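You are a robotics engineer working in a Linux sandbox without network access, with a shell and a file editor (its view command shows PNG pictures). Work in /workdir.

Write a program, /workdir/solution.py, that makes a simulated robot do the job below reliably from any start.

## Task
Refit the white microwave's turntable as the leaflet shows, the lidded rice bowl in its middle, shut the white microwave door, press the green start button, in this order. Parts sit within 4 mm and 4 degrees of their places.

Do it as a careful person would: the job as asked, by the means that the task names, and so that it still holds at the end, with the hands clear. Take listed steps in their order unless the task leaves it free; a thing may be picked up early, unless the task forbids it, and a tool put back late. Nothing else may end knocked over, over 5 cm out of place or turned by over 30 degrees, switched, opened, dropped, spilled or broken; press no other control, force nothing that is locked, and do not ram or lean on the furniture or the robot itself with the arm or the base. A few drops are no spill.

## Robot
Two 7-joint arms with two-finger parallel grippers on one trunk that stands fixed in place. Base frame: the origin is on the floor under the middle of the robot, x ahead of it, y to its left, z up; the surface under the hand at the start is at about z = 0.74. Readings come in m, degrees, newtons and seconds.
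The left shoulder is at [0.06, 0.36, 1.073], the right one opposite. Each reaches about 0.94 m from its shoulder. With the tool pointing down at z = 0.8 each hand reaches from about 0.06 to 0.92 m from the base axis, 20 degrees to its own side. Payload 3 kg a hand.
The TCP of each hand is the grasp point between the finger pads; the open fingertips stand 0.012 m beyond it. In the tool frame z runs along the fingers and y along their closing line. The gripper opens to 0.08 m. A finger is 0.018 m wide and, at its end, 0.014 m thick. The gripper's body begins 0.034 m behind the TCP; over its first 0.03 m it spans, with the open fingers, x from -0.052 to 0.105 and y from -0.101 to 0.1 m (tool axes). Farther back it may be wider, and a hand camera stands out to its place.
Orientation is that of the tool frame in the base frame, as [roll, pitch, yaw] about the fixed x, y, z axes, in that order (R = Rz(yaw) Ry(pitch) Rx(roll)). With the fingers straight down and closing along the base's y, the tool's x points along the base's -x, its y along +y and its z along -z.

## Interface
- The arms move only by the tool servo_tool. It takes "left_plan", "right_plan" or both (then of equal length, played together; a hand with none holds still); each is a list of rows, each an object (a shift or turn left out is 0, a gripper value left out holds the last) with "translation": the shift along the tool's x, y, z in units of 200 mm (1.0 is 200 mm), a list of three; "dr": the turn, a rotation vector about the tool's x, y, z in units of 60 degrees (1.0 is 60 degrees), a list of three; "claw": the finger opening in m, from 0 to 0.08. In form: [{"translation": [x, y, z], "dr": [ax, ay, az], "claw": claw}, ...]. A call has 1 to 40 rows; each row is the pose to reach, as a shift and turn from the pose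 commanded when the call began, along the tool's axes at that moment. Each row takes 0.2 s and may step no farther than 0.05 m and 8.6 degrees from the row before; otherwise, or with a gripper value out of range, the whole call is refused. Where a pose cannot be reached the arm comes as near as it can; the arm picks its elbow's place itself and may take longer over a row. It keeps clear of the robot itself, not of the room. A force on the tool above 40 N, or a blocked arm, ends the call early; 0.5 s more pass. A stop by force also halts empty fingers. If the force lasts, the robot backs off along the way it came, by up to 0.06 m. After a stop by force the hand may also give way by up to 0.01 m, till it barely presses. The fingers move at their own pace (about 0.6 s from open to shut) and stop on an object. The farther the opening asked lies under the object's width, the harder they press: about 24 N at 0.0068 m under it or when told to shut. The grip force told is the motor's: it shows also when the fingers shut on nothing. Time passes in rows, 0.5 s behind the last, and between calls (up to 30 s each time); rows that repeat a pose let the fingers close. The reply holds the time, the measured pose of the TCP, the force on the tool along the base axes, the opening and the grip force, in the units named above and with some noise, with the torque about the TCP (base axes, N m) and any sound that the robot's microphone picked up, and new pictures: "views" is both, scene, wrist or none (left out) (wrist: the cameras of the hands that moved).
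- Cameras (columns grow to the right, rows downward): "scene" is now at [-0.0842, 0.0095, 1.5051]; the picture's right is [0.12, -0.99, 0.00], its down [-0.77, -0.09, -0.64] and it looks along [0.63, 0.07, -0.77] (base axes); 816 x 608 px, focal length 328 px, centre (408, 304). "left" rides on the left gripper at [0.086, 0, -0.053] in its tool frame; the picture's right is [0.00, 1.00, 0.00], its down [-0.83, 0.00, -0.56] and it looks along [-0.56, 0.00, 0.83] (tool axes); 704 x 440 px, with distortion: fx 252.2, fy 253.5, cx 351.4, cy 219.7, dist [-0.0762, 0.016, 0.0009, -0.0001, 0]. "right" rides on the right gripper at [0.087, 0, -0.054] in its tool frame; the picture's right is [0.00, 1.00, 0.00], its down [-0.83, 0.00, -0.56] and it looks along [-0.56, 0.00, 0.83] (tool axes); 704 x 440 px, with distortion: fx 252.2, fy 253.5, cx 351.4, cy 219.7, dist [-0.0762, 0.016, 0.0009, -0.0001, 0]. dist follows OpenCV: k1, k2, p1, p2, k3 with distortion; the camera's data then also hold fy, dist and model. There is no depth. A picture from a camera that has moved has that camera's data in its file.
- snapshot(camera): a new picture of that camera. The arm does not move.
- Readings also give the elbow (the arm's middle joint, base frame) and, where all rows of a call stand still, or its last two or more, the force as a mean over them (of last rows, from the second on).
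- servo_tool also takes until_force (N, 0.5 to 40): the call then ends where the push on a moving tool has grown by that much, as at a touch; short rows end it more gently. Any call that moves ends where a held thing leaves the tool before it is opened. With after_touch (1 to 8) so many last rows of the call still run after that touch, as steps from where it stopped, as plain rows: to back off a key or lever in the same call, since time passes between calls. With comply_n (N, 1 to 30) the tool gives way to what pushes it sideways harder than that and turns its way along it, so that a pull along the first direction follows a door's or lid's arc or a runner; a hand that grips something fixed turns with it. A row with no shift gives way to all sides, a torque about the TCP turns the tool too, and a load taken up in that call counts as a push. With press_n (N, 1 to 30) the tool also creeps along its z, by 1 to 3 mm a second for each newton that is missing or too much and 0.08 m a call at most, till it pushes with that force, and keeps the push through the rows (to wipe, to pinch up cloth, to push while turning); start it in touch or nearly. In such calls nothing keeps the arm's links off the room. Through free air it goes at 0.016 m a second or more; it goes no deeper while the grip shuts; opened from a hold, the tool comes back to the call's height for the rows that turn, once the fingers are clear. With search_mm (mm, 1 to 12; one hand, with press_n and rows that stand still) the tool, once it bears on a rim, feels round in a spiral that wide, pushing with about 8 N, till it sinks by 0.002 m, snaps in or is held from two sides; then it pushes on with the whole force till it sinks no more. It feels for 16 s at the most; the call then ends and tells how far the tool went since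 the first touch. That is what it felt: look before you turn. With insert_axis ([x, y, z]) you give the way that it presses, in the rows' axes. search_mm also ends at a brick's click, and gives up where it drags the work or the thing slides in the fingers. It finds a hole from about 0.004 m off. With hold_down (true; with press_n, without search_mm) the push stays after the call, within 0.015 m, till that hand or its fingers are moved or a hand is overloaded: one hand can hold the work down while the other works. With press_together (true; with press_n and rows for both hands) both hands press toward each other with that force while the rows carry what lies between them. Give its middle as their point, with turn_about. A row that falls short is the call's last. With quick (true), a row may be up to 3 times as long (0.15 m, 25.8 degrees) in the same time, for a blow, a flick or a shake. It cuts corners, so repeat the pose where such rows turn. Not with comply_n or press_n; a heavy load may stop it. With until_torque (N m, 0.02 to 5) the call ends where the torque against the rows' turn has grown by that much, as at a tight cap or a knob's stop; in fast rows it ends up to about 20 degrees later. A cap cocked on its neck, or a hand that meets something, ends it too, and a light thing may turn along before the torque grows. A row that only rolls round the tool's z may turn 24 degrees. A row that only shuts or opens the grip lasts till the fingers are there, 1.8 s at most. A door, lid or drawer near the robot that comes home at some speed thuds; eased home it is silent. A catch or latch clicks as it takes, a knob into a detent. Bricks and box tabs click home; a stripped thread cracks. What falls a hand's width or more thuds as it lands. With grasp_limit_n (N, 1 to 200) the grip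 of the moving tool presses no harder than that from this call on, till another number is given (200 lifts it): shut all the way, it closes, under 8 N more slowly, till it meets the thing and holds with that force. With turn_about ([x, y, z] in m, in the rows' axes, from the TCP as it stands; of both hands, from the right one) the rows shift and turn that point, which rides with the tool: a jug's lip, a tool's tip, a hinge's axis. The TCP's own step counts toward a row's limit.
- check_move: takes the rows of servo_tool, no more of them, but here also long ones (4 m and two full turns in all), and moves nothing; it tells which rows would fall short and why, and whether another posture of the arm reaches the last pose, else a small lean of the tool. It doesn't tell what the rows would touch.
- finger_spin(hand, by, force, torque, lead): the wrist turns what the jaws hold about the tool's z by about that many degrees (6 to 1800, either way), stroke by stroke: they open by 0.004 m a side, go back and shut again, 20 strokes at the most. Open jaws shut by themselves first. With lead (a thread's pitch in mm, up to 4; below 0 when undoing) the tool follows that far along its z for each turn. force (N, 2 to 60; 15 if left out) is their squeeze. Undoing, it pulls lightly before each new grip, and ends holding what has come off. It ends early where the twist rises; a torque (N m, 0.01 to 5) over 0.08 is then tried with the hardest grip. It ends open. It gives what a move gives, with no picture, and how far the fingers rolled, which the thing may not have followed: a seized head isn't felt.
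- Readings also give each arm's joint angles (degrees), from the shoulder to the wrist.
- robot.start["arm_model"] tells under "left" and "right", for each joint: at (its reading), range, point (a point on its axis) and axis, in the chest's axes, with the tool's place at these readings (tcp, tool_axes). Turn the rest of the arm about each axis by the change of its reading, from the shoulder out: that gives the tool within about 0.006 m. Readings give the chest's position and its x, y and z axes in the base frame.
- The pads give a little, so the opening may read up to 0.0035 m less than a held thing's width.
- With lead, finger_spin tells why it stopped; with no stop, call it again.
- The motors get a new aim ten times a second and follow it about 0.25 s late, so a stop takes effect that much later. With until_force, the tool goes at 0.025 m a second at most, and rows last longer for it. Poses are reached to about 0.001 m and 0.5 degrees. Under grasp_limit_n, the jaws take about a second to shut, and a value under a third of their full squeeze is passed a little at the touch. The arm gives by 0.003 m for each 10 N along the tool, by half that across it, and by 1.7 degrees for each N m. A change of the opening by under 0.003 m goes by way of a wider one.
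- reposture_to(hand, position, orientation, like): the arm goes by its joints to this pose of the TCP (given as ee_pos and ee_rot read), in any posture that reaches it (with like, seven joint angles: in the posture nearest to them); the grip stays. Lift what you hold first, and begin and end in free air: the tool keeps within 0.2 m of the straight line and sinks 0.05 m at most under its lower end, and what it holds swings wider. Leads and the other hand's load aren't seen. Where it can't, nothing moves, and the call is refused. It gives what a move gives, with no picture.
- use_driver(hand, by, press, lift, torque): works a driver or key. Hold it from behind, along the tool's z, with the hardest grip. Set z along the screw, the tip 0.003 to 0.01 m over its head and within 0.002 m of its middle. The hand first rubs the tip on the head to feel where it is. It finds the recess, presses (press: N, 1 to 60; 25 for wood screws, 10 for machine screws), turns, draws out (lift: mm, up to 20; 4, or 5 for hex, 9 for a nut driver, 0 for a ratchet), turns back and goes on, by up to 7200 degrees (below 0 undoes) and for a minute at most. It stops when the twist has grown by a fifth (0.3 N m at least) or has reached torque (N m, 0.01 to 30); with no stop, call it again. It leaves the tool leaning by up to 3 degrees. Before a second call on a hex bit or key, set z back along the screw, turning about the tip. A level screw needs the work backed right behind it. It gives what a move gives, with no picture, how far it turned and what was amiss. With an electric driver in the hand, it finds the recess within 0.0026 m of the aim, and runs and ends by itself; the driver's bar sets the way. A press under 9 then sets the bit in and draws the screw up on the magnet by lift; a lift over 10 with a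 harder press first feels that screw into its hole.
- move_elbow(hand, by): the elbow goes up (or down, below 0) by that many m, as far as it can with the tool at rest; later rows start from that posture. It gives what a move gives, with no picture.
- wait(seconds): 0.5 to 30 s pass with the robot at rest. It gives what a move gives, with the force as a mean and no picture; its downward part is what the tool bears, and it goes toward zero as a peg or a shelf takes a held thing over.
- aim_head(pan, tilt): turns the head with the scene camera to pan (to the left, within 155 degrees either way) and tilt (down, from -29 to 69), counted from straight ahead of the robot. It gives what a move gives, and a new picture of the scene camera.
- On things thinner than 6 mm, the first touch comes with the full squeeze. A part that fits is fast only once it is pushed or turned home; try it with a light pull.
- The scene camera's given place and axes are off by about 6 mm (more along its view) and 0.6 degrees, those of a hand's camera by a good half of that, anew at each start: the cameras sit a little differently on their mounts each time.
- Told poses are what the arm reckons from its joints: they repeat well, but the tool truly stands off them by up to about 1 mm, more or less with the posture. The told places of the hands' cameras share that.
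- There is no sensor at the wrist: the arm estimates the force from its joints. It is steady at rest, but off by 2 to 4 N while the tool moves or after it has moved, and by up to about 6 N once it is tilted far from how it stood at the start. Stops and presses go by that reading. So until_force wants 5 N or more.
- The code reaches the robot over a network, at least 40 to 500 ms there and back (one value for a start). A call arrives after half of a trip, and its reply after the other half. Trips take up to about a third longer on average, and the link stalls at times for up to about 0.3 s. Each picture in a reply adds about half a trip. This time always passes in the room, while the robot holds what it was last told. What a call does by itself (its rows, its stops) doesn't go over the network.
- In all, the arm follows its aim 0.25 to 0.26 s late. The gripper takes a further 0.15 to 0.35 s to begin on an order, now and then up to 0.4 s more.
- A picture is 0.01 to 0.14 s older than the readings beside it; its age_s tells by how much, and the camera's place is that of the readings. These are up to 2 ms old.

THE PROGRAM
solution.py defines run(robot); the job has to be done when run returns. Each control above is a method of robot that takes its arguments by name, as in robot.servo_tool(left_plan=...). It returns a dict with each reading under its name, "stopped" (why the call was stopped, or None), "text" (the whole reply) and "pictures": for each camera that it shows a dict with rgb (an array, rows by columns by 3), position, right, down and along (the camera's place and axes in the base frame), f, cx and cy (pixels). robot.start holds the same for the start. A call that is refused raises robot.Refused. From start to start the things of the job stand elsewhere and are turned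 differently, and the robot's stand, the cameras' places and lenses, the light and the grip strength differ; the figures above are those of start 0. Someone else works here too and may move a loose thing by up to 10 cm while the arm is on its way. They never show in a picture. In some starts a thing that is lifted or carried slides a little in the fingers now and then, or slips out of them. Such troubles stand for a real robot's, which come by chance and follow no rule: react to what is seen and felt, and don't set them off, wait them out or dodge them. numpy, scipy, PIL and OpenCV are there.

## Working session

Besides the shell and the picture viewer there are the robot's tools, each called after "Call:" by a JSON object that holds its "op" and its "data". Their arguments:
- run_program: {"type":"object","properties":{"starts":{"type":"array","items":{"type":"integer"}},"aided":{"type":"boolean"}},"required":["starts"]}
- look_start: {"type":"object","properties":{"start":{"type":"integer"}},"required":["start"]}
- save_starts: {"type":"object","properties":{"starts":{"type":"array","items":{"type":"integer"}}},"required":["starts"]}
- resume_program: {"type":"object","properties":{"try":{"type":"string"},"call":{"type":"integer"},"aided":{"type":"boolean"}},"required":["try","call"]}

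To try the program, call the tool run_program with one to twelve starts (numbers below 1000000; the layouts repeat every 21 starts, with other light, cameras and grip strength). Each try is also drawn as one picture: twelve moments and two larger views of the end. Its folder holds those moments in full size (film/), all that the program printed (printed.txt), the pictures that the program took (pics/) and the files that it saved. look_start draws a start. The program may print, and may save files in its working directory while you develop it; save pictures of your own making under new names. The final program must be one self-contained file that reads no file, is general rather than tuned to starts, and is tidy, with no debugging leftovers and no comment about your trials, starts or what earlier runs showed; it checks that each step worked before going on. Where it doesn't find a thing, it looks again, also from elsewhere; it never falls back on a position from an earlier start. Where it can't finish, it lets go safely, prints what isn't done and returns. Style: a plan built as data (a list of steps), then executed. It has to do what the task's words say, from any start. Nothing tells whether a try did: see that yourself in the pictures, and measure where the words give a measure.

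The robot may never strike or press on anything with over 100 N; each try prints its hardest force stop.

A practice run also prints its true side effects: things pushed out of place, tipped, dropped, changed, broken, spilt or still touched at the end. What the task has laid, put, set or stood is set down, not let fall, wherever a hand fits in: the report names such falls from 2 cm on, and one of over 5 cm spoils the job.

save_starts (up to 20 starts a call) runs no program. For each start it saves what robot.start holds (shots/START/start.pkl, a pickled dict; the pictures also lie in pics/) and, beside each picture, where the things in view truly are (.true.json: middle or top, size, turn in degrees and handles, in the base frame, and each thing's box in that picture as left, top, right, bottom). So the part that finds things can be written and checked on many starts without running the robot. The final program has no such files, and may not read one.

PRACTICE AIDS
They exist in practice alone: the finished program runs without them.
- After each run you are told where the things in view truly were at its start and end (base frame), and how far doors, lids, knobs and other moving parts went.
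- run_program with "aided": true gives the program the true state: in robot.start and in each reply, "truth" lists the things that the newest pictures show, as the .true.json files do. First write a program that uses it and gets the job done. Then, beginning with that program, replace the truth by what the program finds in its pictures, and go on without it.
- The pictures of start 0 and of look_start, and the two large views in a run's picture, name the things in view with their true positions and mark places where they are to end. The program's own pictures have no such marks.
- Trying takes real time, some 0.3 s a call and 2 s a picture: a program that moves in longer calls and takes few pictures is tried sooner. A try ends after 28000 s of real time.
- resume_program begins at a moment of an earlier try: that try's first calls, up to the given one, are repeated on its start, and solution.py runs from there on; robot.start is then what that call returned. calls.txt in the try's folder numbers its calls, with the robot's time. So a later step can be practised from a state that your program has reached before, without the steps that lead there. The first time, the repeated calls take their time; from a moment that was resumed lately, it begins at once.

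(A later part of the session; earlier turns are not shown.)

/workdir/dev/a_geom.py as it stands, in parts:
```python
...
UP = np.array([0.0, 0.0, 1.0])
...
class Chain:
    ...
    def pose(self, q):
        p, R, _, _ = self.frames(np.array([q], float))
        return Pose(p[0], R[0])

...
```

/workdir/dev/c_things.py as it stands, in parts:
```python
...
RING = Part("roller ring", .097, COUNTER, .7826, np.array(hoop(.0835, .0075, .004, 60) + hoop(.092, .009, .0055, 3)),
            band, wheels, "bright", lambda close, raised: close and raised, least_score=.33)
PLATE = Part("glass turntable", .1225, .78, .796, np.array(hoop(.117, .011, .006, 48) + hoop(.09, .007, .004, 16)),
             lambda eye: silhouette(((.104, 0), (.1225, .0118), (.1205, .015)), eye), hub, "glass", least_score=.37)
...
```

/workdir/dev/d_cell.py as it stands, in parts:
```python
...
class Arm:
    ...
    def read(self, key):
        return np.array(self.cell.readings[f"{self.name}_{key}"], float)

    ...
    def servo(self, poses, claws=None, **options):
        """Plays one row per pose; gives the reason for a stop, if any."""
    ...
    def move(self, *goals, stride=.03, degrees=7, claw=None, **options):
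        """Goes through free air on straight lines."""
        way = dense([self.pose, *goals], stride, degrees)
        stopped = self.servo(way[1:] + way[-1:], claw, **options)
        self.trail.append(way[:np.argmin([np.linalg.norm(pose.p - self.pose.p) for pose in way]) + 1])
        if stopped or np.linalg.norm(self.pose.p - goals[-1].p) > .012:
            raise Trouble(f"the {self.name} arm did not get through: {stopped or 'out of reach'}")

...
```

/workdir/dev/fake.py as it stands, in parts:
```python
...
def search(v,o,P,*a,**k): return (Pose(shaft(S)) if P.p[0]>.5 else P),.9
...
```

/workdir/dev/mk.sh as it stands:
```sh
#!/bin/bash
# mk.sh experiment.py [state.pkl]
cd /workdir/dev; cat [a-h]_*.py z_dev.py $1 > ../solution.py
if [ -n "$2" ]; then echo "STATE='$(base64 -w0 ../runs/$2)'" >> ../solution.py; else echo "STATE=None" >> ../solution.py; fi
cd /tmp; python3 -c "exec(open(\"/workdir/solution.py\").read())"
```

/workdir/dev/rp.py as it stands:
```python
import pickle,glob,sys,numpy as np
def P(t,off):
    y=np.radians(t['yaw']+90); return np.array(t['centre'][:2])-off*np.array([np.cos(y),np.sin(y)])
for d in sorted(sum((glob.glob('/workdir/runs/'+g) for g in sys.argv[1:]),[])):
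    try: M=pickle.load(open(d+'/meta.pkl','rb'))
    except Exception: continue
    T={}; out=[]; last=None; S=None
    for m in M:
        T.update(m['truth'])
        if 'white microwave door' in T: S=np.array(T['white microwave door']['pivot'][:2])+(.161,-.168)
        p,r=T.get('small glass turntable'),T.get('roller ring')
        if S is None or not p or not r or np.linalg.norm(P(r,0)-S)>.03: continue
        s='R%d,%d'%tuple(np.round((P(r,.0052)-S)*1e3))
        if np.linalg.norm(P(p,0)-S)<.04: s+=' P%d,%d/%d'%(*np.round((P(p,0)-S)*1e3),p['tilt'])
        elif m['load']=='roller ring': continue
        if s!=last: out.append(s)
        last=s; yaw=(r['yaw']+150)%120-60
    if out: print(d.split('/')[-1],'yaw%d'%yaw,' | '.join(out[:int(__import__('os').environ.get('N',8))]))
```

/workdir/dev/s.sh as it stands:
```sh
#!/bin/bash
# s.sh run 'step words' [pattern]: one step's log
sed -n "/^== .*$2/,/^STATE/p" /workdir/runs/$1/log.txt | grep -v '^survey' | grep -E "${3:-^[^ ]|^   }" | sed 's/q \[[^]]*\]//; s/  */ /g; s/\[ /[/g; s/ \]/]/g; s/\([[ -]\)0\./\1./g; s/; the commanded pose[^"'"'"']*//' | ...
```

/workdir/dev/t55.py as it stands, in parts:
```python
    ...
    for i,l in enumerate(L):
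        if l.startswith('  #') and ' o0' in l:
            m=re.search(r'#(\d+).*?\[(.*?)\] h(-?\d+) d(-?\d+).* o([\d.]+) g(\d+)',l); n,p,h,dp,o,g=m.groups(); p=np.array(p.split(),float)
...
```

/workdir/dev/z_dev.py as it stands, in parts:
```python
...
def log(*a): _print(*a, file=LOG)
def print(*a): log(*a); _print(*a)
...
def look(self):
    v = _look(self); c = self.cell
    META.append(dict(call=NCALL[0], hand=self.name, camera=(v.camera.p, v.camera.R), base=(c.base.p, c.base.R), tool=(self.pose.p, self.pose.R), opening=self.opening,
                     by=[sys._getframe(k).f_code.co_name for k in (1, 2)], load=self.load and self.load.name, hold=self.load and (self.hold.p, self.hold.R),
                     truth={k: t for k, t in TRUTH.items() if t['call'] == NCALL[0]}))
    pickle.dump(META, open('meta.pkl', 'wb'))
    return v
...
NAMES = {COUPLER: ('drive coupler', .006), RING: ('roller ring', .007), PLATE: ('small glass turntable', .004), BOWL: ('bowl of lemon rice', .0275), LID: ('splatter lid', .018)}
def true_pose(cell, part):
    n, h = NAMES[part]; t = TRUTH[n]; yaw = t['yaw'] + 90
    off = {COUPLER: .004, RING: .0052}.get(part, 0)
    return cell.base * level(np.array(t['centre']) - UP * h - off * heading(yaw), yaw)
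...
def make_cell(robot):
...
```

```bash
cd /workdir/dev; sed -i "s/ and ' o0' in l:/ and re.search(r'h-?\\\\d+ d-?\\\\d+.* o[\\\\d.]+ g\\\\d+',l):/" t55.py; python3 t55.py | uniq; ./s.sh 054_start73 "set the glass" . | tail -n +31 | grep -v 'repo t' | W=130 head -40; N=30 python3 rp.py 054_start7[236]
```

```text
/038_start5 139 on rice from [-0.282 -0.166  0.789] to [-0.283 -0.167  0.865] h -19 part [-0.255 -0.119  0.767] moved [ 0.006 -0.008  0.   ] tilt 0
039_start17 192 er ring from [-0.331  0.062  0.818] to [-0.117  0.06   0.815] h 42 part [-0.256  0.032  0.809] moved [ 0.158 -0.047 -0.021] tilt 4
/039_start7 96 er ring from [-0.313  0.086  0.756] to [-0.314  0.066  0.819] h 56 part [-0.235  0.042  0.747] moved [-0.012 -0.017  0.   ] tilt 0
/040_start4 140 rntable from [-0.115 -0.043  0.875] to [-0.221 -0.045  0.875] h -22 part [-0.005 -0.001  0.8  ] moved [0.002 0.    0.   ] tilt 0
046_start37 112 er ring from [-0.342  0.052  0.824] to [-0.132  0.054  0.819] h 47 part [-0.24   0.031  0.804] moved [ 0.14  -0.048 -0.016] tilt 4
046_start37 250 on rice from [-0.337 -0.165  0.789] to [-0.337 -0.166  0.868] h -49 part [-0.288 -0.137  0.767] moved [-0.083 -0.034  0.001] tilt 1
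046_start41 143 er ring from [-0.331 -0.062  0.819] to [-0.099 -0.064  0.812] h -42 part [-0.337 -0.04   0.81 ] moved [ 0.24   0.054 -0.022] tilt 7
048_start27 69 coupler from [-0.208 -0.005  0.819] to [-0.152 -0.004  0.819] h 21 part [-0.193  0.001  0.808] moved [-0.169  0.044 -0.062] tilt 180
049_start62 51 er ring from [-0.284 -0.026  1.033] to [-0.29  -0.033  1.064] h -13 part [-0.208  0.064  0.747] moved [0. 0. 0.] tilt 0
049_start64 251 ter lid from [-0.179 -0.001  1.016] to [-0.242 -0.033  0.976] h 1 part [-0.174 -0.001  0.987] moved [-0.063 -0.03  -0.229] tilt 0
049_start65 131 er ring from [-0.051  0.07   0.801] to [-0.05   0.069  0.815] h 35 part [0.002 0.001 0.789] moved [0.004 0.001 0.   ] tilt 0
049_start70 163 er ring from [-0.054  0.066  0.815] to [-0.06   0.056  0.816] h 47 part [ 0.001 -0.001  0.804] moved [ 0.001  0.    -0.015] tilt 0
054_start76 27 coupler from [-0.166 -0.094  0.756] to [-0.167 -0.094  0.819] h -20 part [-0.18  -0.089  0.746] moved [ 0.039 -0.005  0.   ] tilt 0
054_start76 258 on rice from [-0.398 -0.28   0.789] to [-0.398 -0.28   0.868] h -79 part [-0.341 -0.278  0.767] moved [-0.101 -0.256 -0.711] tilt 77
054_start77 163 er ring from [-0.327  0.069  0.82 ] to [-0.332  0.024  0.91 ] h 58 part [-0.247  0.034  0.81 ] moved [-0.016 -0.022 -0.063] tilt 0
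054_start77 498 ter lid from [-0.001 -0.017  0.896] to [-0.006  0.004  0.901] h -1 part [ 0.004 -0.019  0.88 ] moved [-0.01   0.016 -0.013] tilt 2
054_start83 175 er ring from [-0.4    0.018  0.756] to [-0.401  0.018  0.82 ] h 45 part [-0.341 -0.044  0.747] moved [-0.001  0.003  0.   ] tilt 0
 #180 r serv t468 [-.1296 -.0006 .8628] h-0 d20 F [1.4 .7 -.7] o0.0798 g0 
inspect roller ring [-.0083 .0006 .7826] 0 .49 ERR [.8 1.1 .6] 0 true [-.009 -.001 .782] yaw -1 tilt 0
inspect glass turntable [-.0116 -.0029 .8016] -1 .57 ERR [1. -.4 .5] -9 true [-.013 -.003 .801] yaw 7 tilt 6
trip right h-10 d-9 w .008 drag [. .] to [. . .796] 8 cost .1 0s
 #182 r serv t473 [-.1692 .0249 .831] h-10 d35 F [2.6 -1.6 -.1] o0.0798 g0 
confirm [-.0005 .003 .] .39 ERR [.6 2.6 .5] -22 true [-.013 -.003 .801] yaw 7 tilt 6
 #184 r serv t476 [-.1693 .025 .8311] h-10 d35 F [2.4 -1.3 -.2] o0.0197 g0 
 #185 r serv t478 [-.1513 .0377 .824] h-17 d35 F [2.2 -2.2 -.9] o0.0197 g0 {'stopped': 'stopped in row 7 (right hand): the arm was blocked (hand on something outside
 #186 r serv t480 [-.1514 .0377 .8241] h-17 d35 F [1.6 -1.5 -.4] o0.0217 g0 
set the glass turntable on the coupler: the hand met something on its way to the glass turntable
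 #187 r serv t484 [-.1303 .0002 .862] h0 d20 F [1.2 -.5 -.3] o0.0217 g0 
 #188 r serv t486 [-.1304 .0002 .8618] h0 d20 F [1.4 -.9 .1] o0.0797 g0 
inspect roller ring [-.0081 .0003 .7826] -1 .5 ERR [1. .8 .6] 0 true [-.009 -.001 .782] yaw -1 tilt 0
inspect glass turntable [.0026 .0014 .8016] -44 .35 ERR [15.5 4. .5] -52 true [-.013 -.003 .801] yaw 7 tilt 6
 #190 r serv t490 [-.3294 -.1698 .9999] h-0 d50 F [1.9 -.4 -.5] o0.0797 g0 
inspect glass turntable [-.0126 -.0019 .8025] -54 .46 ERR [-. .7 1.5] 58 true [-.013 -.003 .801] yaw 7 tilt 6
trip right h14 d-10 w .008 drag [. .] to [. . .796] -68 cost 20.1 0s
 #192 r serv t496 [-.1692 -.0391 .8329] h14 d35 F [1.6 -.4 -.6] o0.0797 g0 
confirm [-.0002 -.0018 .] .51 ERR [-.2 -1.1 1.5] 60 true [-.013 -.003 .801] yaw 7 tilt 6
 #194 r serv t499 [-.1693 -.0384 .8327] h14 d35 F [1.6 -.5 -.3] o0.0204 g0 
 #195 r serv t501 [-.1427 -.0378 .8193] h15 d35 F [-.2 -.4 -.3] o0.0204 g0 
 #196 r serv t504 [-.1213 -.0308 .8193] h15 d35 F [-1.9 .3 .4] o0.0206 g0 
 #197 r serv t506 [-.1213 -.0308 .8197] h15 d35 F [.9 .9 .2] o0.0000 g5 
 #198 r serv t507 [-.1213 -.0308 .8197] h15 d35 F [.9 1. .] o0.0220 g0 
 #199 r serv t510 [-.1675 -.0402 .8318] h14 d35 F [2.5 -.4 -1.1] o0.0220 g0 
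set the glass turntable on the coupler: the fingers missed the glass turntable
 #200 r serv t513 [-.1304 . .8627] h0 d20 F [1.2 -1.3 -1.5] o0.0220 g0 
 #201 r serv t515 [-.1304 -.0001 .8626] h0 d20 F [1.1 -1.8 -1.2] o0.0799 g0 
inspect roller ring [-.0008 .0054 .7826] 2 .48 ERR [1.3 1.2 .6] -0 true [-.002 .004 .782] yaw 2 tilt 0
inspect glass turntable [.004 .0059 .8004] -30 .52 ERR [.7 .4 -.6] -38 true [.003 .005 .801] yaw 8 tilt 4
trip right h-10 d-9 w .008 drag [. .] to [. . .796] -20 cost 10.1 0s
 #203 r serv t520 [-.1533 .0332 .8307] h-10 d35 F [2.3 -1.1 .3] o0.0799 g0 
confirm [.0039 .0027 .] .47 ERR [4.6 3.1 -.6] -42 true [.003 .005 .801] yaw 8 tilt 4
 #205 r serv t523 [-.1534 .0332 .8307] h-10 d35 F [2.2 -.8 .] o0.0200 g0 
 #206 r serv t525 [-.1271 .0379 .8164] h-13 d35 F [1.2 -1. .6] o0.0200 g0 
 #207 r serv t528 [-.1039 .0322 .8177] h-13 d35 F [.1 -.4 .1] o0.0200 g0 
 #208 r serv t530 [-.1035 .0327 .8177] h-14 d35 F [.9 -.3 2.7] o0.0042 g17 
 #209 r serv t532 [-.1027 .0318 .8227] h-13 d27 F [1.9 -.7 -5.2] o0.0069 g18 
load [-.0011 -.0022 -.0033] tilt 4.9 .68 ERR [.8 .5 1.6] -41 true [.008 .004 .803] yaw 7 tilt 5  ring [-3.1 4.3] coupler -20 F [1.9 -.7 -5.2]
load [-.0001 .0001 -.] tilt 4.9 .66 ERR [.7 .6 1.5] -40 true [.008 .004 .803] yaw 7 tilt 5  ring [-3.1 4.3] coupler -20 F [1.9 -.7 -5.2]
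054_start72 yaw-11 R1,-1 | R1,0 | R1,0 P-15,0/18 | R3,-2 P-15,3/8 | R2,-2 P2,0/8 | R-1,-2 P0,-1/3 | R-6,2 P-11,1/6 | R2,-2 P6,-3/3 | R-2,0 P3,0/3 | R-2,0 P2,0/1 | R-2,0 P-4,-3/2 | R-2,0 P-4,-4/2 | R2,0 P0,-3/2 | R2,0 P-2,-2/2 | R2,0 P-3,-2/0 | R0,1 P6,-1/5 | R-3,2 P3,1/5 | R-4,2 P2,1/0 | R-4,2 P0,2/0 | R-2,1 P2,1/0 | R-2,1 P0,0/0 | R-2,1 P0,1/0
054_start73 yaw3 R-1,0 | R-1,0 P-13,1/14 | R4,0 P-16,-1/8 | R3,0 P3,0/7 | R1,0 P0,0/3 | R-8,0 P-12,-2/6 | R-1,5 P4,6/4 | R-2,5 P9,4/5 | R-9,-1 P2,1/5 | R-9,-1 P1,0/1 | R-8,0 P-4,0/0 | R-1,0 P3,-1/0 | R-1,0 P2,-1/0 | R-1,0 P0,-1/0
054_start76 yaw-2 R-1,0 | R-1,0 P-17,-1/19 | R4,0 P-16,-1/9 | R3,0 P4,-1/8 | R0,0 P1,0/2 | R-6,0 P-6,-3/5 | R-7,-1 P7,-2/4 | R-10,0 P2,-1/4 | R-9,0 P2,-2/0 | R-9,0 P-4,-2/0 | R-1,0 P3,-2/0 | R-1,0 P-1,-1/0
```

```bash
cd /workdir/dev; cat > t56.py <<'E'
import glob,re,numpy as np
def nums(s): return [float(x) for x in re.findall(r'-?\d+\.?\d*(?:e-?\d+)?',s)]
def call(l):
    m=re.search(r'\[(.*?)\] h(-?\d+) d(-?\d+) F \[(.*?)\] o([\d.]+) g(\d+) q \[(.*?)\]',l); p,h,d,F,o,g,q=m.groups(); p=nums(p);F=nums(F)
    return '%.0f,%.1f d%s F%.0f,%.0f o%.1f g%s'%(p[0]*1e3,p[2]*1e3-800,d,F[0],F[2],float(o)*1e3,g), nums(q)
for f in sorted(glob.glob('/workdir/runs/04[89]*/log.txt')+glob.glob('/workdir/runs/054*/log.txt')):
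    L=open(f).read().split('\n')
    i=next((i for i,l in enumerate(L) if l.startswith('    ring')),None)
    if i is None: continue
    k=next(k for k in range(i,len(L)) if L[k].startswith('  #') and ' g0 ' in L[k])
    pl=[nums(l) for l in L[i:k] if l.startswith('load')][-1]
    e=[nums(l) for l in L[k:] if l.startswith('inspect')][:2]
    print(f.split('start')[1][:2],'P%.0f/%d'%(pl[-5]*1e3,pl[-1]),'|',' | '.join(call(l)[0] for l in L[k-1:k+2]),'=> R%.0f P%.0f,%.0f/%d'%(e[0][-5]*1e3,e[1][-5]*1e3,e[1][-4]*1e3,e[1][-1]),'j6',call(L[k])[1][5])
E
python3 t56.py; grep '#185' ../runs/054_start73/log.txt | cut -c1-400
```

```text
23 P5/2 | -100,9.4 d37 F5,5 o12.6 g15 | -101,12.2 d37 F5,5 o19.8 g0 | -163,23.5 d37 F1,2 o20.5 g0 => R1 P2,-1/0 j6 38.0
24 P3/2 | -100,8.8 d36 F2,2 o13.5 g14 | -99,11.0 d38 F3,3 o20.0 g0 | -161,21.5 d38 F-3,-1 o21.5 g0 => R1 P0,-0/0 j6 25.0
33 P3/3 | -94,8.9 d37 F3,2 o17.0 g18 | -93,11.7 d37 F7,0 o23.9 g0 | -157,23.7 d38 F1,-1 o24.8 g0 => R-5 P-1,-2/0 j6 29.0
37 P3/2 | -97,8.2 d36 F7,4 o13.6 g14 | -96,11.0 d37 F11,2 o20.0 g0 | -162,23.1 d37 F-1,2 o21.6 g0 => R-4 P0,-0/0 j6 14.0
41 P2/2 | -99,9.0 d36 F6,2 o13.1 g18 | -97,12.0 d36 F10,2 o19.6 g0 | -162,23.9 d37 F1,-0 o20.9 g0 => R-1 P-1,-2/0 j6 28.0
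47 P3/2 | -99,9.3 d36 F1,5 o12.9 g17 | -100,12.3 d37 F2,4 o19.9 g0 | -162,22.6 d37 F-2,-0 o21.1 g0 => R0 P0,-0/0 j6 16.0
49 P-0/3 | -93,8.1 d37 F4,2 o17.8 g15 | -91,10.8 d37 F5,2 o24.8 g0 | -153,23.0 d38 F1,-1 o25.8 g0 => R-7 P-5,2/0 j6 44.0
55 P5/2 | -98,9.1 d36 F7,1 o13.2 g16 | -96,12.0 d37 F12,-0 o19.5 g0 | -161,23.8 d38 F-1,-3 o21.3 g0 => R1 P-5,0/0 j6 43.0
56 P3/2 | -99,9.9 d37 F4,5 o14.1 g18 | -101,12.2 d37 F5,2 o21.3 g0 | -161,22.8 d37 F1,-3 o22.1 g0 => R-1 P-3,1/0 j6 26.0
59 P-1/3 | -94,8.4 d37 F-1,4 o18.1 g15 | -92,11.2 d37 F6,4 o25.1 g0 | -154,22.2 d38 F-2,-1 o26.0 g0 => R-9 P-5,-0/0 j6 25.0
60 P3/2 | -98,8.5 d37 F3,5 o13.5 g15 | -97,11.7 d36 F7,4 o20.3 g0 | -161,23.1 d37 F-1,2 o21.3 g0 => R-7 P-3,-1/0 j6 39.0
61 P3/2 | -100,9.0 d37 F0,5 o13.3 g17 | -100,11.6 d37 F3,4 o20.0 g0 | -163,22.6 d37 F-3,1 o21.1 g0 => R1 P-1,-1/0 j6 43.0
62 P3/2 | -97,8.6 d37 F9,4 o13.9 g13 | -96,11.4 d37 F13,3 o20.0 g0 | -161,23.7 d37 F2,1 o22.0 g0 => R-5 P-4,-2/0 j6 18.0
63 P3/2 | -100,9.8 d36 F5,6 o13.0 g17 | -99,12.3 d38 F7,6 o19.8 g0 | -162,23.3 d38 F1,2 o21.0 g0 => R1 P1,0/0 j6 45.0
64 P3/2 | -98,8.6 d37 F-2,2 o14.0 g20 | -96,11.2 d37 F4,2 o20.5 g0 | -160,23.3 d37 F-4,-2 o22.1 g0 => R1 P1,-3/0 j6 47.0
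65 P-2/3 | -95,9.6 d36 F2,5 o17.1 g16 | -92,12.1 d38 F9,4 o24.1 g0 | -154,22.8 d39 F2,-2 o25.5 g0 => R-7 P-5,-2/0 j6 38.0
66 P2/2 | -100,9.9 d36 F7,3 o13.4 g18 | -97,12.9 d38 F12,2 o20.5 g0 | -162,23.3 d38 F1,-2 o21.6 g0 => R-1 P-2,-0/0 j6 36.0
67 P2/2 | -99,8.9 d36 F6,2 o13.4 g16 | -97,12.2 d37 F8,4 o20.2 g0 | -162,22.8 d38 F1,-2 o21.8 g0 => R-6 P-2,-1/0 j6 26.0
68 P4/2 | -98,9.0 d36 F9,3 o12.9 g16 | -97,12.0 d36 F12,3 o19.5 g0 | -163,23.6 d37 F-1,-1 o20.8 g0 => R3 P-1,-1/0 j6 39.0
69 P3/2 | -100,10.2 d37 F8,4 o13.1 g17 | -101,13.0 d37 F8,4 o20.1 g0 | -163,23.7 d37 F4,-1 o21.1 g0 => R-1 P1,1/0 j6 36.0
70 P3/2 | -99,8.9 d36 F4,6 o13.2 g15 | -97,11.8 d36 F9,2 o19.8 g0 | -162,23.1 d37 F0,-0 o21.3 g0 => R-5 P0,1/0 j6 25.0
71 P2/2 | -97,8.9 d36 F4,4 o15.1 g14 | -95,11.5 d37 F9,4 o21.2 g0 | -159,21.7 d38 F-2,0 o23.2 g0 => R0 P-1,1/0 j6 22.0
72 P1/3 | -94,9.0 d37 F-0,5 o17.3 g14 | -92,11.7 d38 F5,6 o24.0 g0 | -154,22.6 d38 F-1,0 o25.4 g0 => R-5 P-10,-1/6 j6 32.0
73 P-1/3 | -93,8.5 d36 F0,4 o17.5 g17 | -90,11.1 d38 F8,4 o24.6 g0 | -154,22.3 d38 F3,-1 o26.0 g0 => R-9 P-13,-3/6 j6 43.0
74 P3/2 | -98,8.9 d37 F9,1 o14.3 g16 | -97,11.9 d36 F14,2 o20.9 g0 | -161,23.9 d37 F1,-1 o22.1 g0 => R-1 P0,-1/0 j6 28.0
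75 P3/2 | -101,9.4 d36 F4,4 o12.6 g16 | -101,12.0 d36 F6,4 o19.4 g0 | -163,23.6 d37 F2,0 o20.4 g0 => R0 P-1,-0/0 j6 30.0
76 P-0/2 | -94,8.1 d37 F0,5 o18.3 g16 | -92,10.7 d37 F4,4 o24.8 g0 | -153,23.2 d38 F-1,-1 o26.0 g0 => R-8 P-7,-3/5 j6 42.0
77 P1/3 | -93,9.2 d36 F3,3 o17.3 g15 | -90,11.3 d37 F8,4 o23.7 g0 | -153,21.6 d38 F2,-4 o26.0 g1 => R-14 P-46,9/26 j6 27.0
78 P1/2 | -99,9.1 d37 F4,6 o13.8 g20 | -98,11.5 d37 F8,4 o19.8 g0 | -161,23.1 d37 F-2,-0 o21.7 g0 => R-2 P-2,-0/0 j6 49.0
79 P4/5 | -95,13.7 d36 F4,13 o16.3 g14 | -97,13.6 d37 F-1,11 o23.0 g0 | -157,22.7 d37 F-1,2 o24.3 g0 => R-64 P-3,-0/1 j6 29.0
80 P2/2 | -99,9.5 d36 F4,5 o13.6 g16 | -97,12.4 d37 F10,5 o20.4 g0 | -161,23.1 d38 F1,-1 o21.8 g0 => R-3 P0,-1/0 j6 28.0
81 P4/2 | -98,9.1 d36 F10,4 o12.8 g20 | -97,11.8 d36 F9,3 o18.6 g0 | -162,22.4 d37 F-0,-1 o20.6 g0 => R1 P2,-1/0 j6 39.0
82 P3/2 | -97,8.9 d36 F5,2 o14.3 g16 | -96,11.9 d36 F10,2 o20.4 g0 | -161,23.5 d37 F1,-1 o22.3 g0 => R-2 P0,-1/0 j6 39.0
83 P3/2 | -99,9.2 d36 F5,6 o13.3 g18 | -97,12.3 d36 F12,4 o20.3 g0 | -161,22.5 d37 F0,1 o21.5 g0 => R-5 P-0,-1/0 j6 23.0
  #185 r serv t478 [-0.1513  0.0377  0.824 ] h-17 d35 F [ 2.2 -2.2 -0.9] o0.0197 g0 q [40, 58, 24, 78, -90, 66, 34]  {'stopped': 'stopped in row 7 (right hand): the arm was blocked (hand on something outside); the commanded pose is now the measured one'}
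```

```bash
cd /workdir/dev; cat > t57.py <<'E'
import glob,re,numpy as np
def nums(s): return [float(x) for x in re.findall(r'-?\d+\.?\d*(?:e-?\d+)?',s)]
def call(l):
    m=re.search(r'\[(.*?)\] h(-?\d+) d(-?\d+) F \[(.*?)\] o([\d.]+) g(\d+) q \[(.*?)\]',l); p,h,d,F,o,g,q=m.groups()
    return np.array(nums(p)),float(h),float(d),float(o)*1e3,int(g)
R=[]
for f in sorted(glob.glob('/workdir/runs/04[689]*/log.txt')+glob.glob('/workdir/runs/054*/log.txt')):
    L=open(f).read().split('\n')
    i=next((i for i,l in enumerate(L) if l.startswith('    ring')),None)
    if i is None: continue
    k=next(k for k in range(i,len(L)) if L[k].startswith('  #') and ' g0 ' in L[k])
    c=max(j for j in range(i) if L[j].startswith('confirm'))
    l1=next(j for j in range(c,i) if L[j].startswith('load'))
    def depth(j,cl):
        p,h,*_=call(cl); T=np.array(nums(L[j])[-5:-3]); return (T-p[:2])@[np.cos(np.radians(h)),np.sin(np.radians(h))]*1e3
    under=call(L[l1-4]); shut=call(L[l1-3]); h=np.radians(under[1]); e=np.array(nums(L[c])[4:6])@[np.cos(h),np.sin(h)]
    last=max(j for j in range(i,k) if L[j].startswith('load'))
    R.append((depth(last,L[last-1]),'%s err%5.1f pre %.1f z%.1f d%d | shut o%.1f g%d | air %.0f tilt%3d o%.1f | in %.0f | end %.0f o%.1f'%(f.split('start')[1][:2],e,depth(c,L[l1-4]),under[0][2]*1e3-800,under[2],shut[3],shut[4],depth(l1,L[l1-1]),nums(L[l1])[-1],call(L[l1-1])[3],depth(i-1,L[i-2]),depth(last,L[last-1]),call(L[k-1])[3])))
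print('\n'.join(r[1] for r in sorted(R)))
E
python3 t57.py
```

```text
59 err  1.4 pre 82.2 z11.6 d30 | shut o9.6 g36 | air 102 tilt  0 o7.2 | in 93 | end 93 o18.1
41 err  0.6 pre 84.0 z12.7 d30 | shut o9.4 g29 | air 102 tilt  1 o8.0 | in 94 | end 93 o17.5
73 err  0.8 pre 84.9 z11.5 d30 | shut o9.0 g28 | air 103 tilt  1 o8.3 | in 95 | end 93 o17.5
65 err  1.0 pre 84.6 z13.2 d29 | shut o8.4 g33 | air 103 tilt  1 o8.4 | in 92 | end 93 o17.1
49 err  0.5 pre 81.5 z11.8 d30 | shut o9.7 g25 | air 102 tilt  2 o7.3 | in 93 | end 93 o17.8
76 err  0.9 pre 82.3 z11.2 d30 | shut o9.9 g24 | air 101 tilt  5 o8.1 | in 93 | end 93 o18.3
33 err  1.1 pre 84.5 z11.8 d30 | shut o9.0 g38 | air 102 tilt  1 o7.4 | in 93 | end 94 o17.4
77 err -0.4 pre 86.3 z11.9 d30 | shut o9.2 g25 | air 104 tilt  2 o8.7 | in 94 | end 94 o17.3
23 err -1.0 pre 87.5 z11.6 d30 | shut o8.3 g38 | air 100 tilt  1 o5.4 | in 95 | end 94 o19.1
79 err  0.1 pre 82.9 z12.2 d30 | shut o9.6 g23 | air 99 tilt  8 o8.3 | in 94 | end 95 o16.3
21 err  1.1 pre 84.5 z12.3 d30 | shut o8.8 g29 | air 104 tilt  1 o8.4 | in 96 | end 95 o17.2
72 err -0.3 pre 84.6 z11.9 d30 | shut o9.4 g23 | air 102 tilt  3 o8.6 | in 95 | end 95 o17.3
33 err  1.3 pre 84.9 z11.7 d30 | shut o8.7 g38 | air 104 tilt  0 o8.4 | in 97 | end 97 o17.0
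71 err  0.4 pre 83.9 z12.0 d30 | shut o10.1 g22 | air 101 tilt  8 o9.6 | in 94 | end 99 o15.1
82 err  0.4 pre 84.2 z11.9 d30 | shut o9.7 g25 | air 103 tilt  2 o8.1 | in 96 | end 100 o14.3
78 err  2.8 pre 83.4 z11.2 d30 | shut o10.3 g21 | air 100 tilt  8 o9.7 | in 99 | end 100 o13.8
62 err  1.2 pre 84.1 z12.5 d30 | shut o9.6 g22 | air 101 tilt  5 o8.7 | in 96 | end 100 o13.9
64 err  0.2 pre 83.3 z11.2 d30 | shut o10.0 g20 | air 99 tilt 11 o10.3 | in 98 | end 100 o14.0
37 err  0.3 pre 85.5 z11.9 d30 | shut o9.4 g24 | air 103 tilt  2 o8.2 | in 97 | end 100 o13.6
74 err  1.7 pre 81.1 z11.8 d30 | shut o10.2 g31 | air 101 tilt  1 o7.0 | in 98 | end 100 o14.3
32 err  1.0 pre 83.7 z11.8 d30 | shut o9.7 g26 | air 102 tilt  2 o7.9 | in 99 | end 101 o13.6
31 err  1.4 pre 81.4 z11.9 d30 | shut o9.2 g38 | air 101 tilt  1 o6.8 | in 97 | end 101 o14.2
24 err  1.3 pre 84.0 z12.1 d30 | shut o9.5 g22 | air 102 tilt  4 o8.8 | in 96 | end 101 o14.3
26 err  1.1 pre 82.0 z11.9 d30 | shut o9.6 g36 | air 103 tilt  0 o7.5 | in 99 | end 101 o13.8
67 err  0.8 pre 84.1 z11.6 d30 | shut o9.2 g31 | air 103 tilt  0 o8.1 | in 98 | end 101 o13.4
41 err  0.7 pre 85.4 z11.9 d30 | shut o9.2 g29 | air 104 tilt  1 o7.8 | in 100 | end 101 o13.1
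37 err  0.2 pre 84.6 z12.4 d30 | shut o9.2 g24 | air 103 tilt  3 o8.4 | in 98 | end 101 o13.6
80 err  2.1 pre 82.2 z12.1 d30 | shut o9.2 g42 | air 103 tilt  0 o7.1 | in 99 | end 101 o13.6
56 err  0.2 pre 82.6 z11.5 d30 | shut o9.6 g41 | air 103 tilt  0 o7.2 | in 100 | end 101 o14.1
61 err  0.1 pre 86.6 z12.1 d30 | shut o8.7 g27 | air 104 tilt  2 o9.0 | in 100 | end 101 o13.3
27 err  0.7 pre 82.8 z12.5 d30 | shut o9.1 g42 | air 104 tilt  0 o7.8 | in 99 | end 101 o13.2
60 err  0.5 pre 82.9 z12.4 d30 | shut o9.1 g36 | air 102 tilt  0 o7.4 | in 99 | end 101 o13.5
70 err  0.4 pre 84.0 z11.5 d30 | shut o9.3 g30 | air 102 tilt  1 o7.8 | in 99 | end 102 o13.2
66 err  1.6 pre 82.1 z12.7 d30 | shut o9.0 g44 | air 102 tilt  0 o7.7 | in 100 | end 102 o13.4
24 err  1.0 pre 85.0 z12.5 d30 | shut o9.2 g22 | air 102 tilt  4 o9.0 | in 97 | end 102 o13.5
69 err  1.7 pre 84.2 z12.0 d30 | shut o8.4 g36 | air 105 tilt  0 o9.1 | in 98 | end 102 o13.1
81 err  0.1 pre 84.8 z12.3 d30 | shut o9.3 g20 | air 102 tilt 10 o11.0 | in 101 | end 102 o12.8
83 err  0.1 pre 83.0 z12.3 d30 | shut o9.0 g41 | air 102 tilt  0 o7.4 | in 98 | end 102 o13.3
36 err  0.9 pre 83.5 z12.4 d30 | shut o9.3 g27 | air 103 tilt  1 o8.4 | in 100 | end 102 o13.0
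75 err -0.0 pre 86.9 z11.4 d30 | shut o8.8 g26 | air 103 tilt  1 o8.8 | in 101 | end 102 o12.6
68 err  0.8 pre 84.4 z12.3 d30 | shut o8.6 g41 | air 103 tilt  1 o8.3 | in 100 | end 102 o12.9
47 err  0.1 pre 85.3 z12.1 d30 | shut o9.1 g29 | air 103 tilt  1 o8.4 | in 101 | end 102 o12.9
55 err  0.5 pre 85.3 z11.4 d30 | shut o9.5 g25 | air 102 tilt  8 o10.5 | in 99 | end 102 o13.2
39 err  1.0 pre 85.1 z12.0 d30 | shut o8.6 g34 | air 104 tilt  0 o8.6 | in 100 | end 103 o13.0
63 err  0.4 pre 85.0 z12.3 d30 | shut o8.8 g34 | air 104 tilt  0 o8.4 | in 100 | end 103 o13.0
23 err -0.9 pre 87.3 z11.7 d30 | shut o8.6 g38 | air 105 tilt  1 o9.0 | in 102 | end 104 o12.6
```

```bash
cd /workdir/dev
sed -n '172,177p' ../runs/054_start73/calls.txt | cut -c1-120
cat > x_rel.py <<'E'
def run(robot):
    cell=make_cell(robot); arm=cell.right
    def sh(tag):
        v=arm.look(); print(tag,arm.pose.p.round(4),'d%.0f'%arm.pose.dip,'o%.4f'%arm.opening,arm.read('wrist_force').round(1),*[(p.name[-5:],(true_pose(cell,p).p[:2]*1e3).round(1).tolist(),TRUTH[NAMES[p][0]]['tilt']) for p in (PLATE,RING)],[s for s in cell.sounds if s])
    if SHOW: sh('before')
    widths = np.array([.004, .008, .008])
    arm.servo([arm.pose + UP * .4 * width for width in widths], arm.opening + widths)
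    if SHOW: sh('open')
    VARIANT(arm)
    sh('out')
SHOW=1
def VARIANT(arm):
    arm.move(arm.pose + (-.035, 0, 0), arm.pose + (-.06, 0, .013), stride=.04)
E
./mk.sh x_rel.py 054_start73/state_3.pkl
```

```text
172 450.9 s servo_tool
173 451.1 s snapshot
174 452.8 s servo_tool
175 454.6 s servo_tool
176 459.9 s servo_tool
177 463.4 s servo_tool
```

Call:
{"op": "resume_program", "data": {"try": "054_start73", "call": 174, "aided": true}}

```text
start 73: the program ran to its end; ended at 456 s after 5 calls; force stops 0; side effects: vo plate is still touched; picture: runs/055_start73/film.png
truly, at the start (base frame, m): roller ring middle [0.491, 0.225, 0.747], turned -102.0 degrees; small glass turntable middle [0.579, -0.311, 0.784], turned -100.0 degrees; bowl of lemon rice middle [0.442, 0.026, 0.767], turned -90.0 degrees; splatter lid middle [0.508, -0.122, 0.758], turned -100.0 degrees; drive coupler middle [0.519, 0.241, 0.746], turned -78.0 degrees; white microwave door middle [0.402, 0.315, 0.89], turned to 90.0 degrees (shut 0.0, open 90.0); green start button middle [0.566, -0.085, 0.812], slid to -0.0 (shut 0.0, open 0.003); white microwave time dial middle [0.559, -0.063, 0.89], turned to 0.0 degrees (shut 0.0, open 300.0); turntable leaflet middle [0.725, 0.103, 1.153], turned -90.0 degrees; red stop button middle [0.566, -0.041, 0.812], slid to -0.0 (shut 0.0, open 0.003); drying stand middle [0.579, -0.311, 0.76], turned -100.0 degrees
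truly, at the end (base frame, m): roller ring middle [0.729, 0.16, 0.789], turned -89.0 degrees; small glass turntable middle [0.675, 0.163, 0.805], turned -80.0 degrees; bowl of lemon rice middle [0.39, -0.117, 0.767], turned -91.0 degrees; splatter lid middle [0.508, -0.122, 0.758], turned -100.0 degrees; drive coupler middle [0.735, 0.159, 0.789], turned -97.0 degrees; white microwave door middle [0.402, 0.315, 0.89], turned to 90.0 degrees (shut 0.0, open 90.0); green start button middle [0.566, -0.085, 0.812], slid to -0.0 (shut 0.0, open 0.003); red stop button middle [0.566, -0.041, 0.812], slid to -0.0 (shut 0.0, open 0.003); white microwave time dial middle [0.559, -0.063, 0.89], turned to 0.0 degrees (shut 0.0, open 300.0); turntable leaflet middle [0.725, 0.103, 1.153], turned -90.0 degrees
truly, parts that move: white microwave door turns from 0 (shut) to 90 (open) degrees: 90 at the start, 90 to 90 on the way, 90 at the end; green start button slides from 0 (shut) to 3 (open) mm: -0 at the start, -0 to -0 on the way, -0 at the end; white microwave time dial turns from 0 (shut) to 300 (open) degrees: 0 at the start, 0 to 0 on the way, 0 at the end; red stop button slides from 0 (shut) to 3 (open) mm: -0 at the start, -0 to -0 on the way, -0 at the end
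before [-0.0934 -0.0062  0.8083] d36 o0.0175 [ 0.3 -1.8  4.1] ('table', [0.1, -0.5], 3) (' ring', [-0.1, -0.5], 1) []
open [-0.0904 -0.0059  0.8111] d38 o0.0246 [7.5 1.6 2.6] ('table', [0.1, -0.5], 3) (' ring', [-1.1, -0.5], 0) []
out [-0.1533 -0.0066  0.8211] d38 o0.0263 [ 0.8 -0.6 -3.5] ('table', [-56.9, 2.1], 6) (' ring', [-8.1, -0.7], 0) []
```

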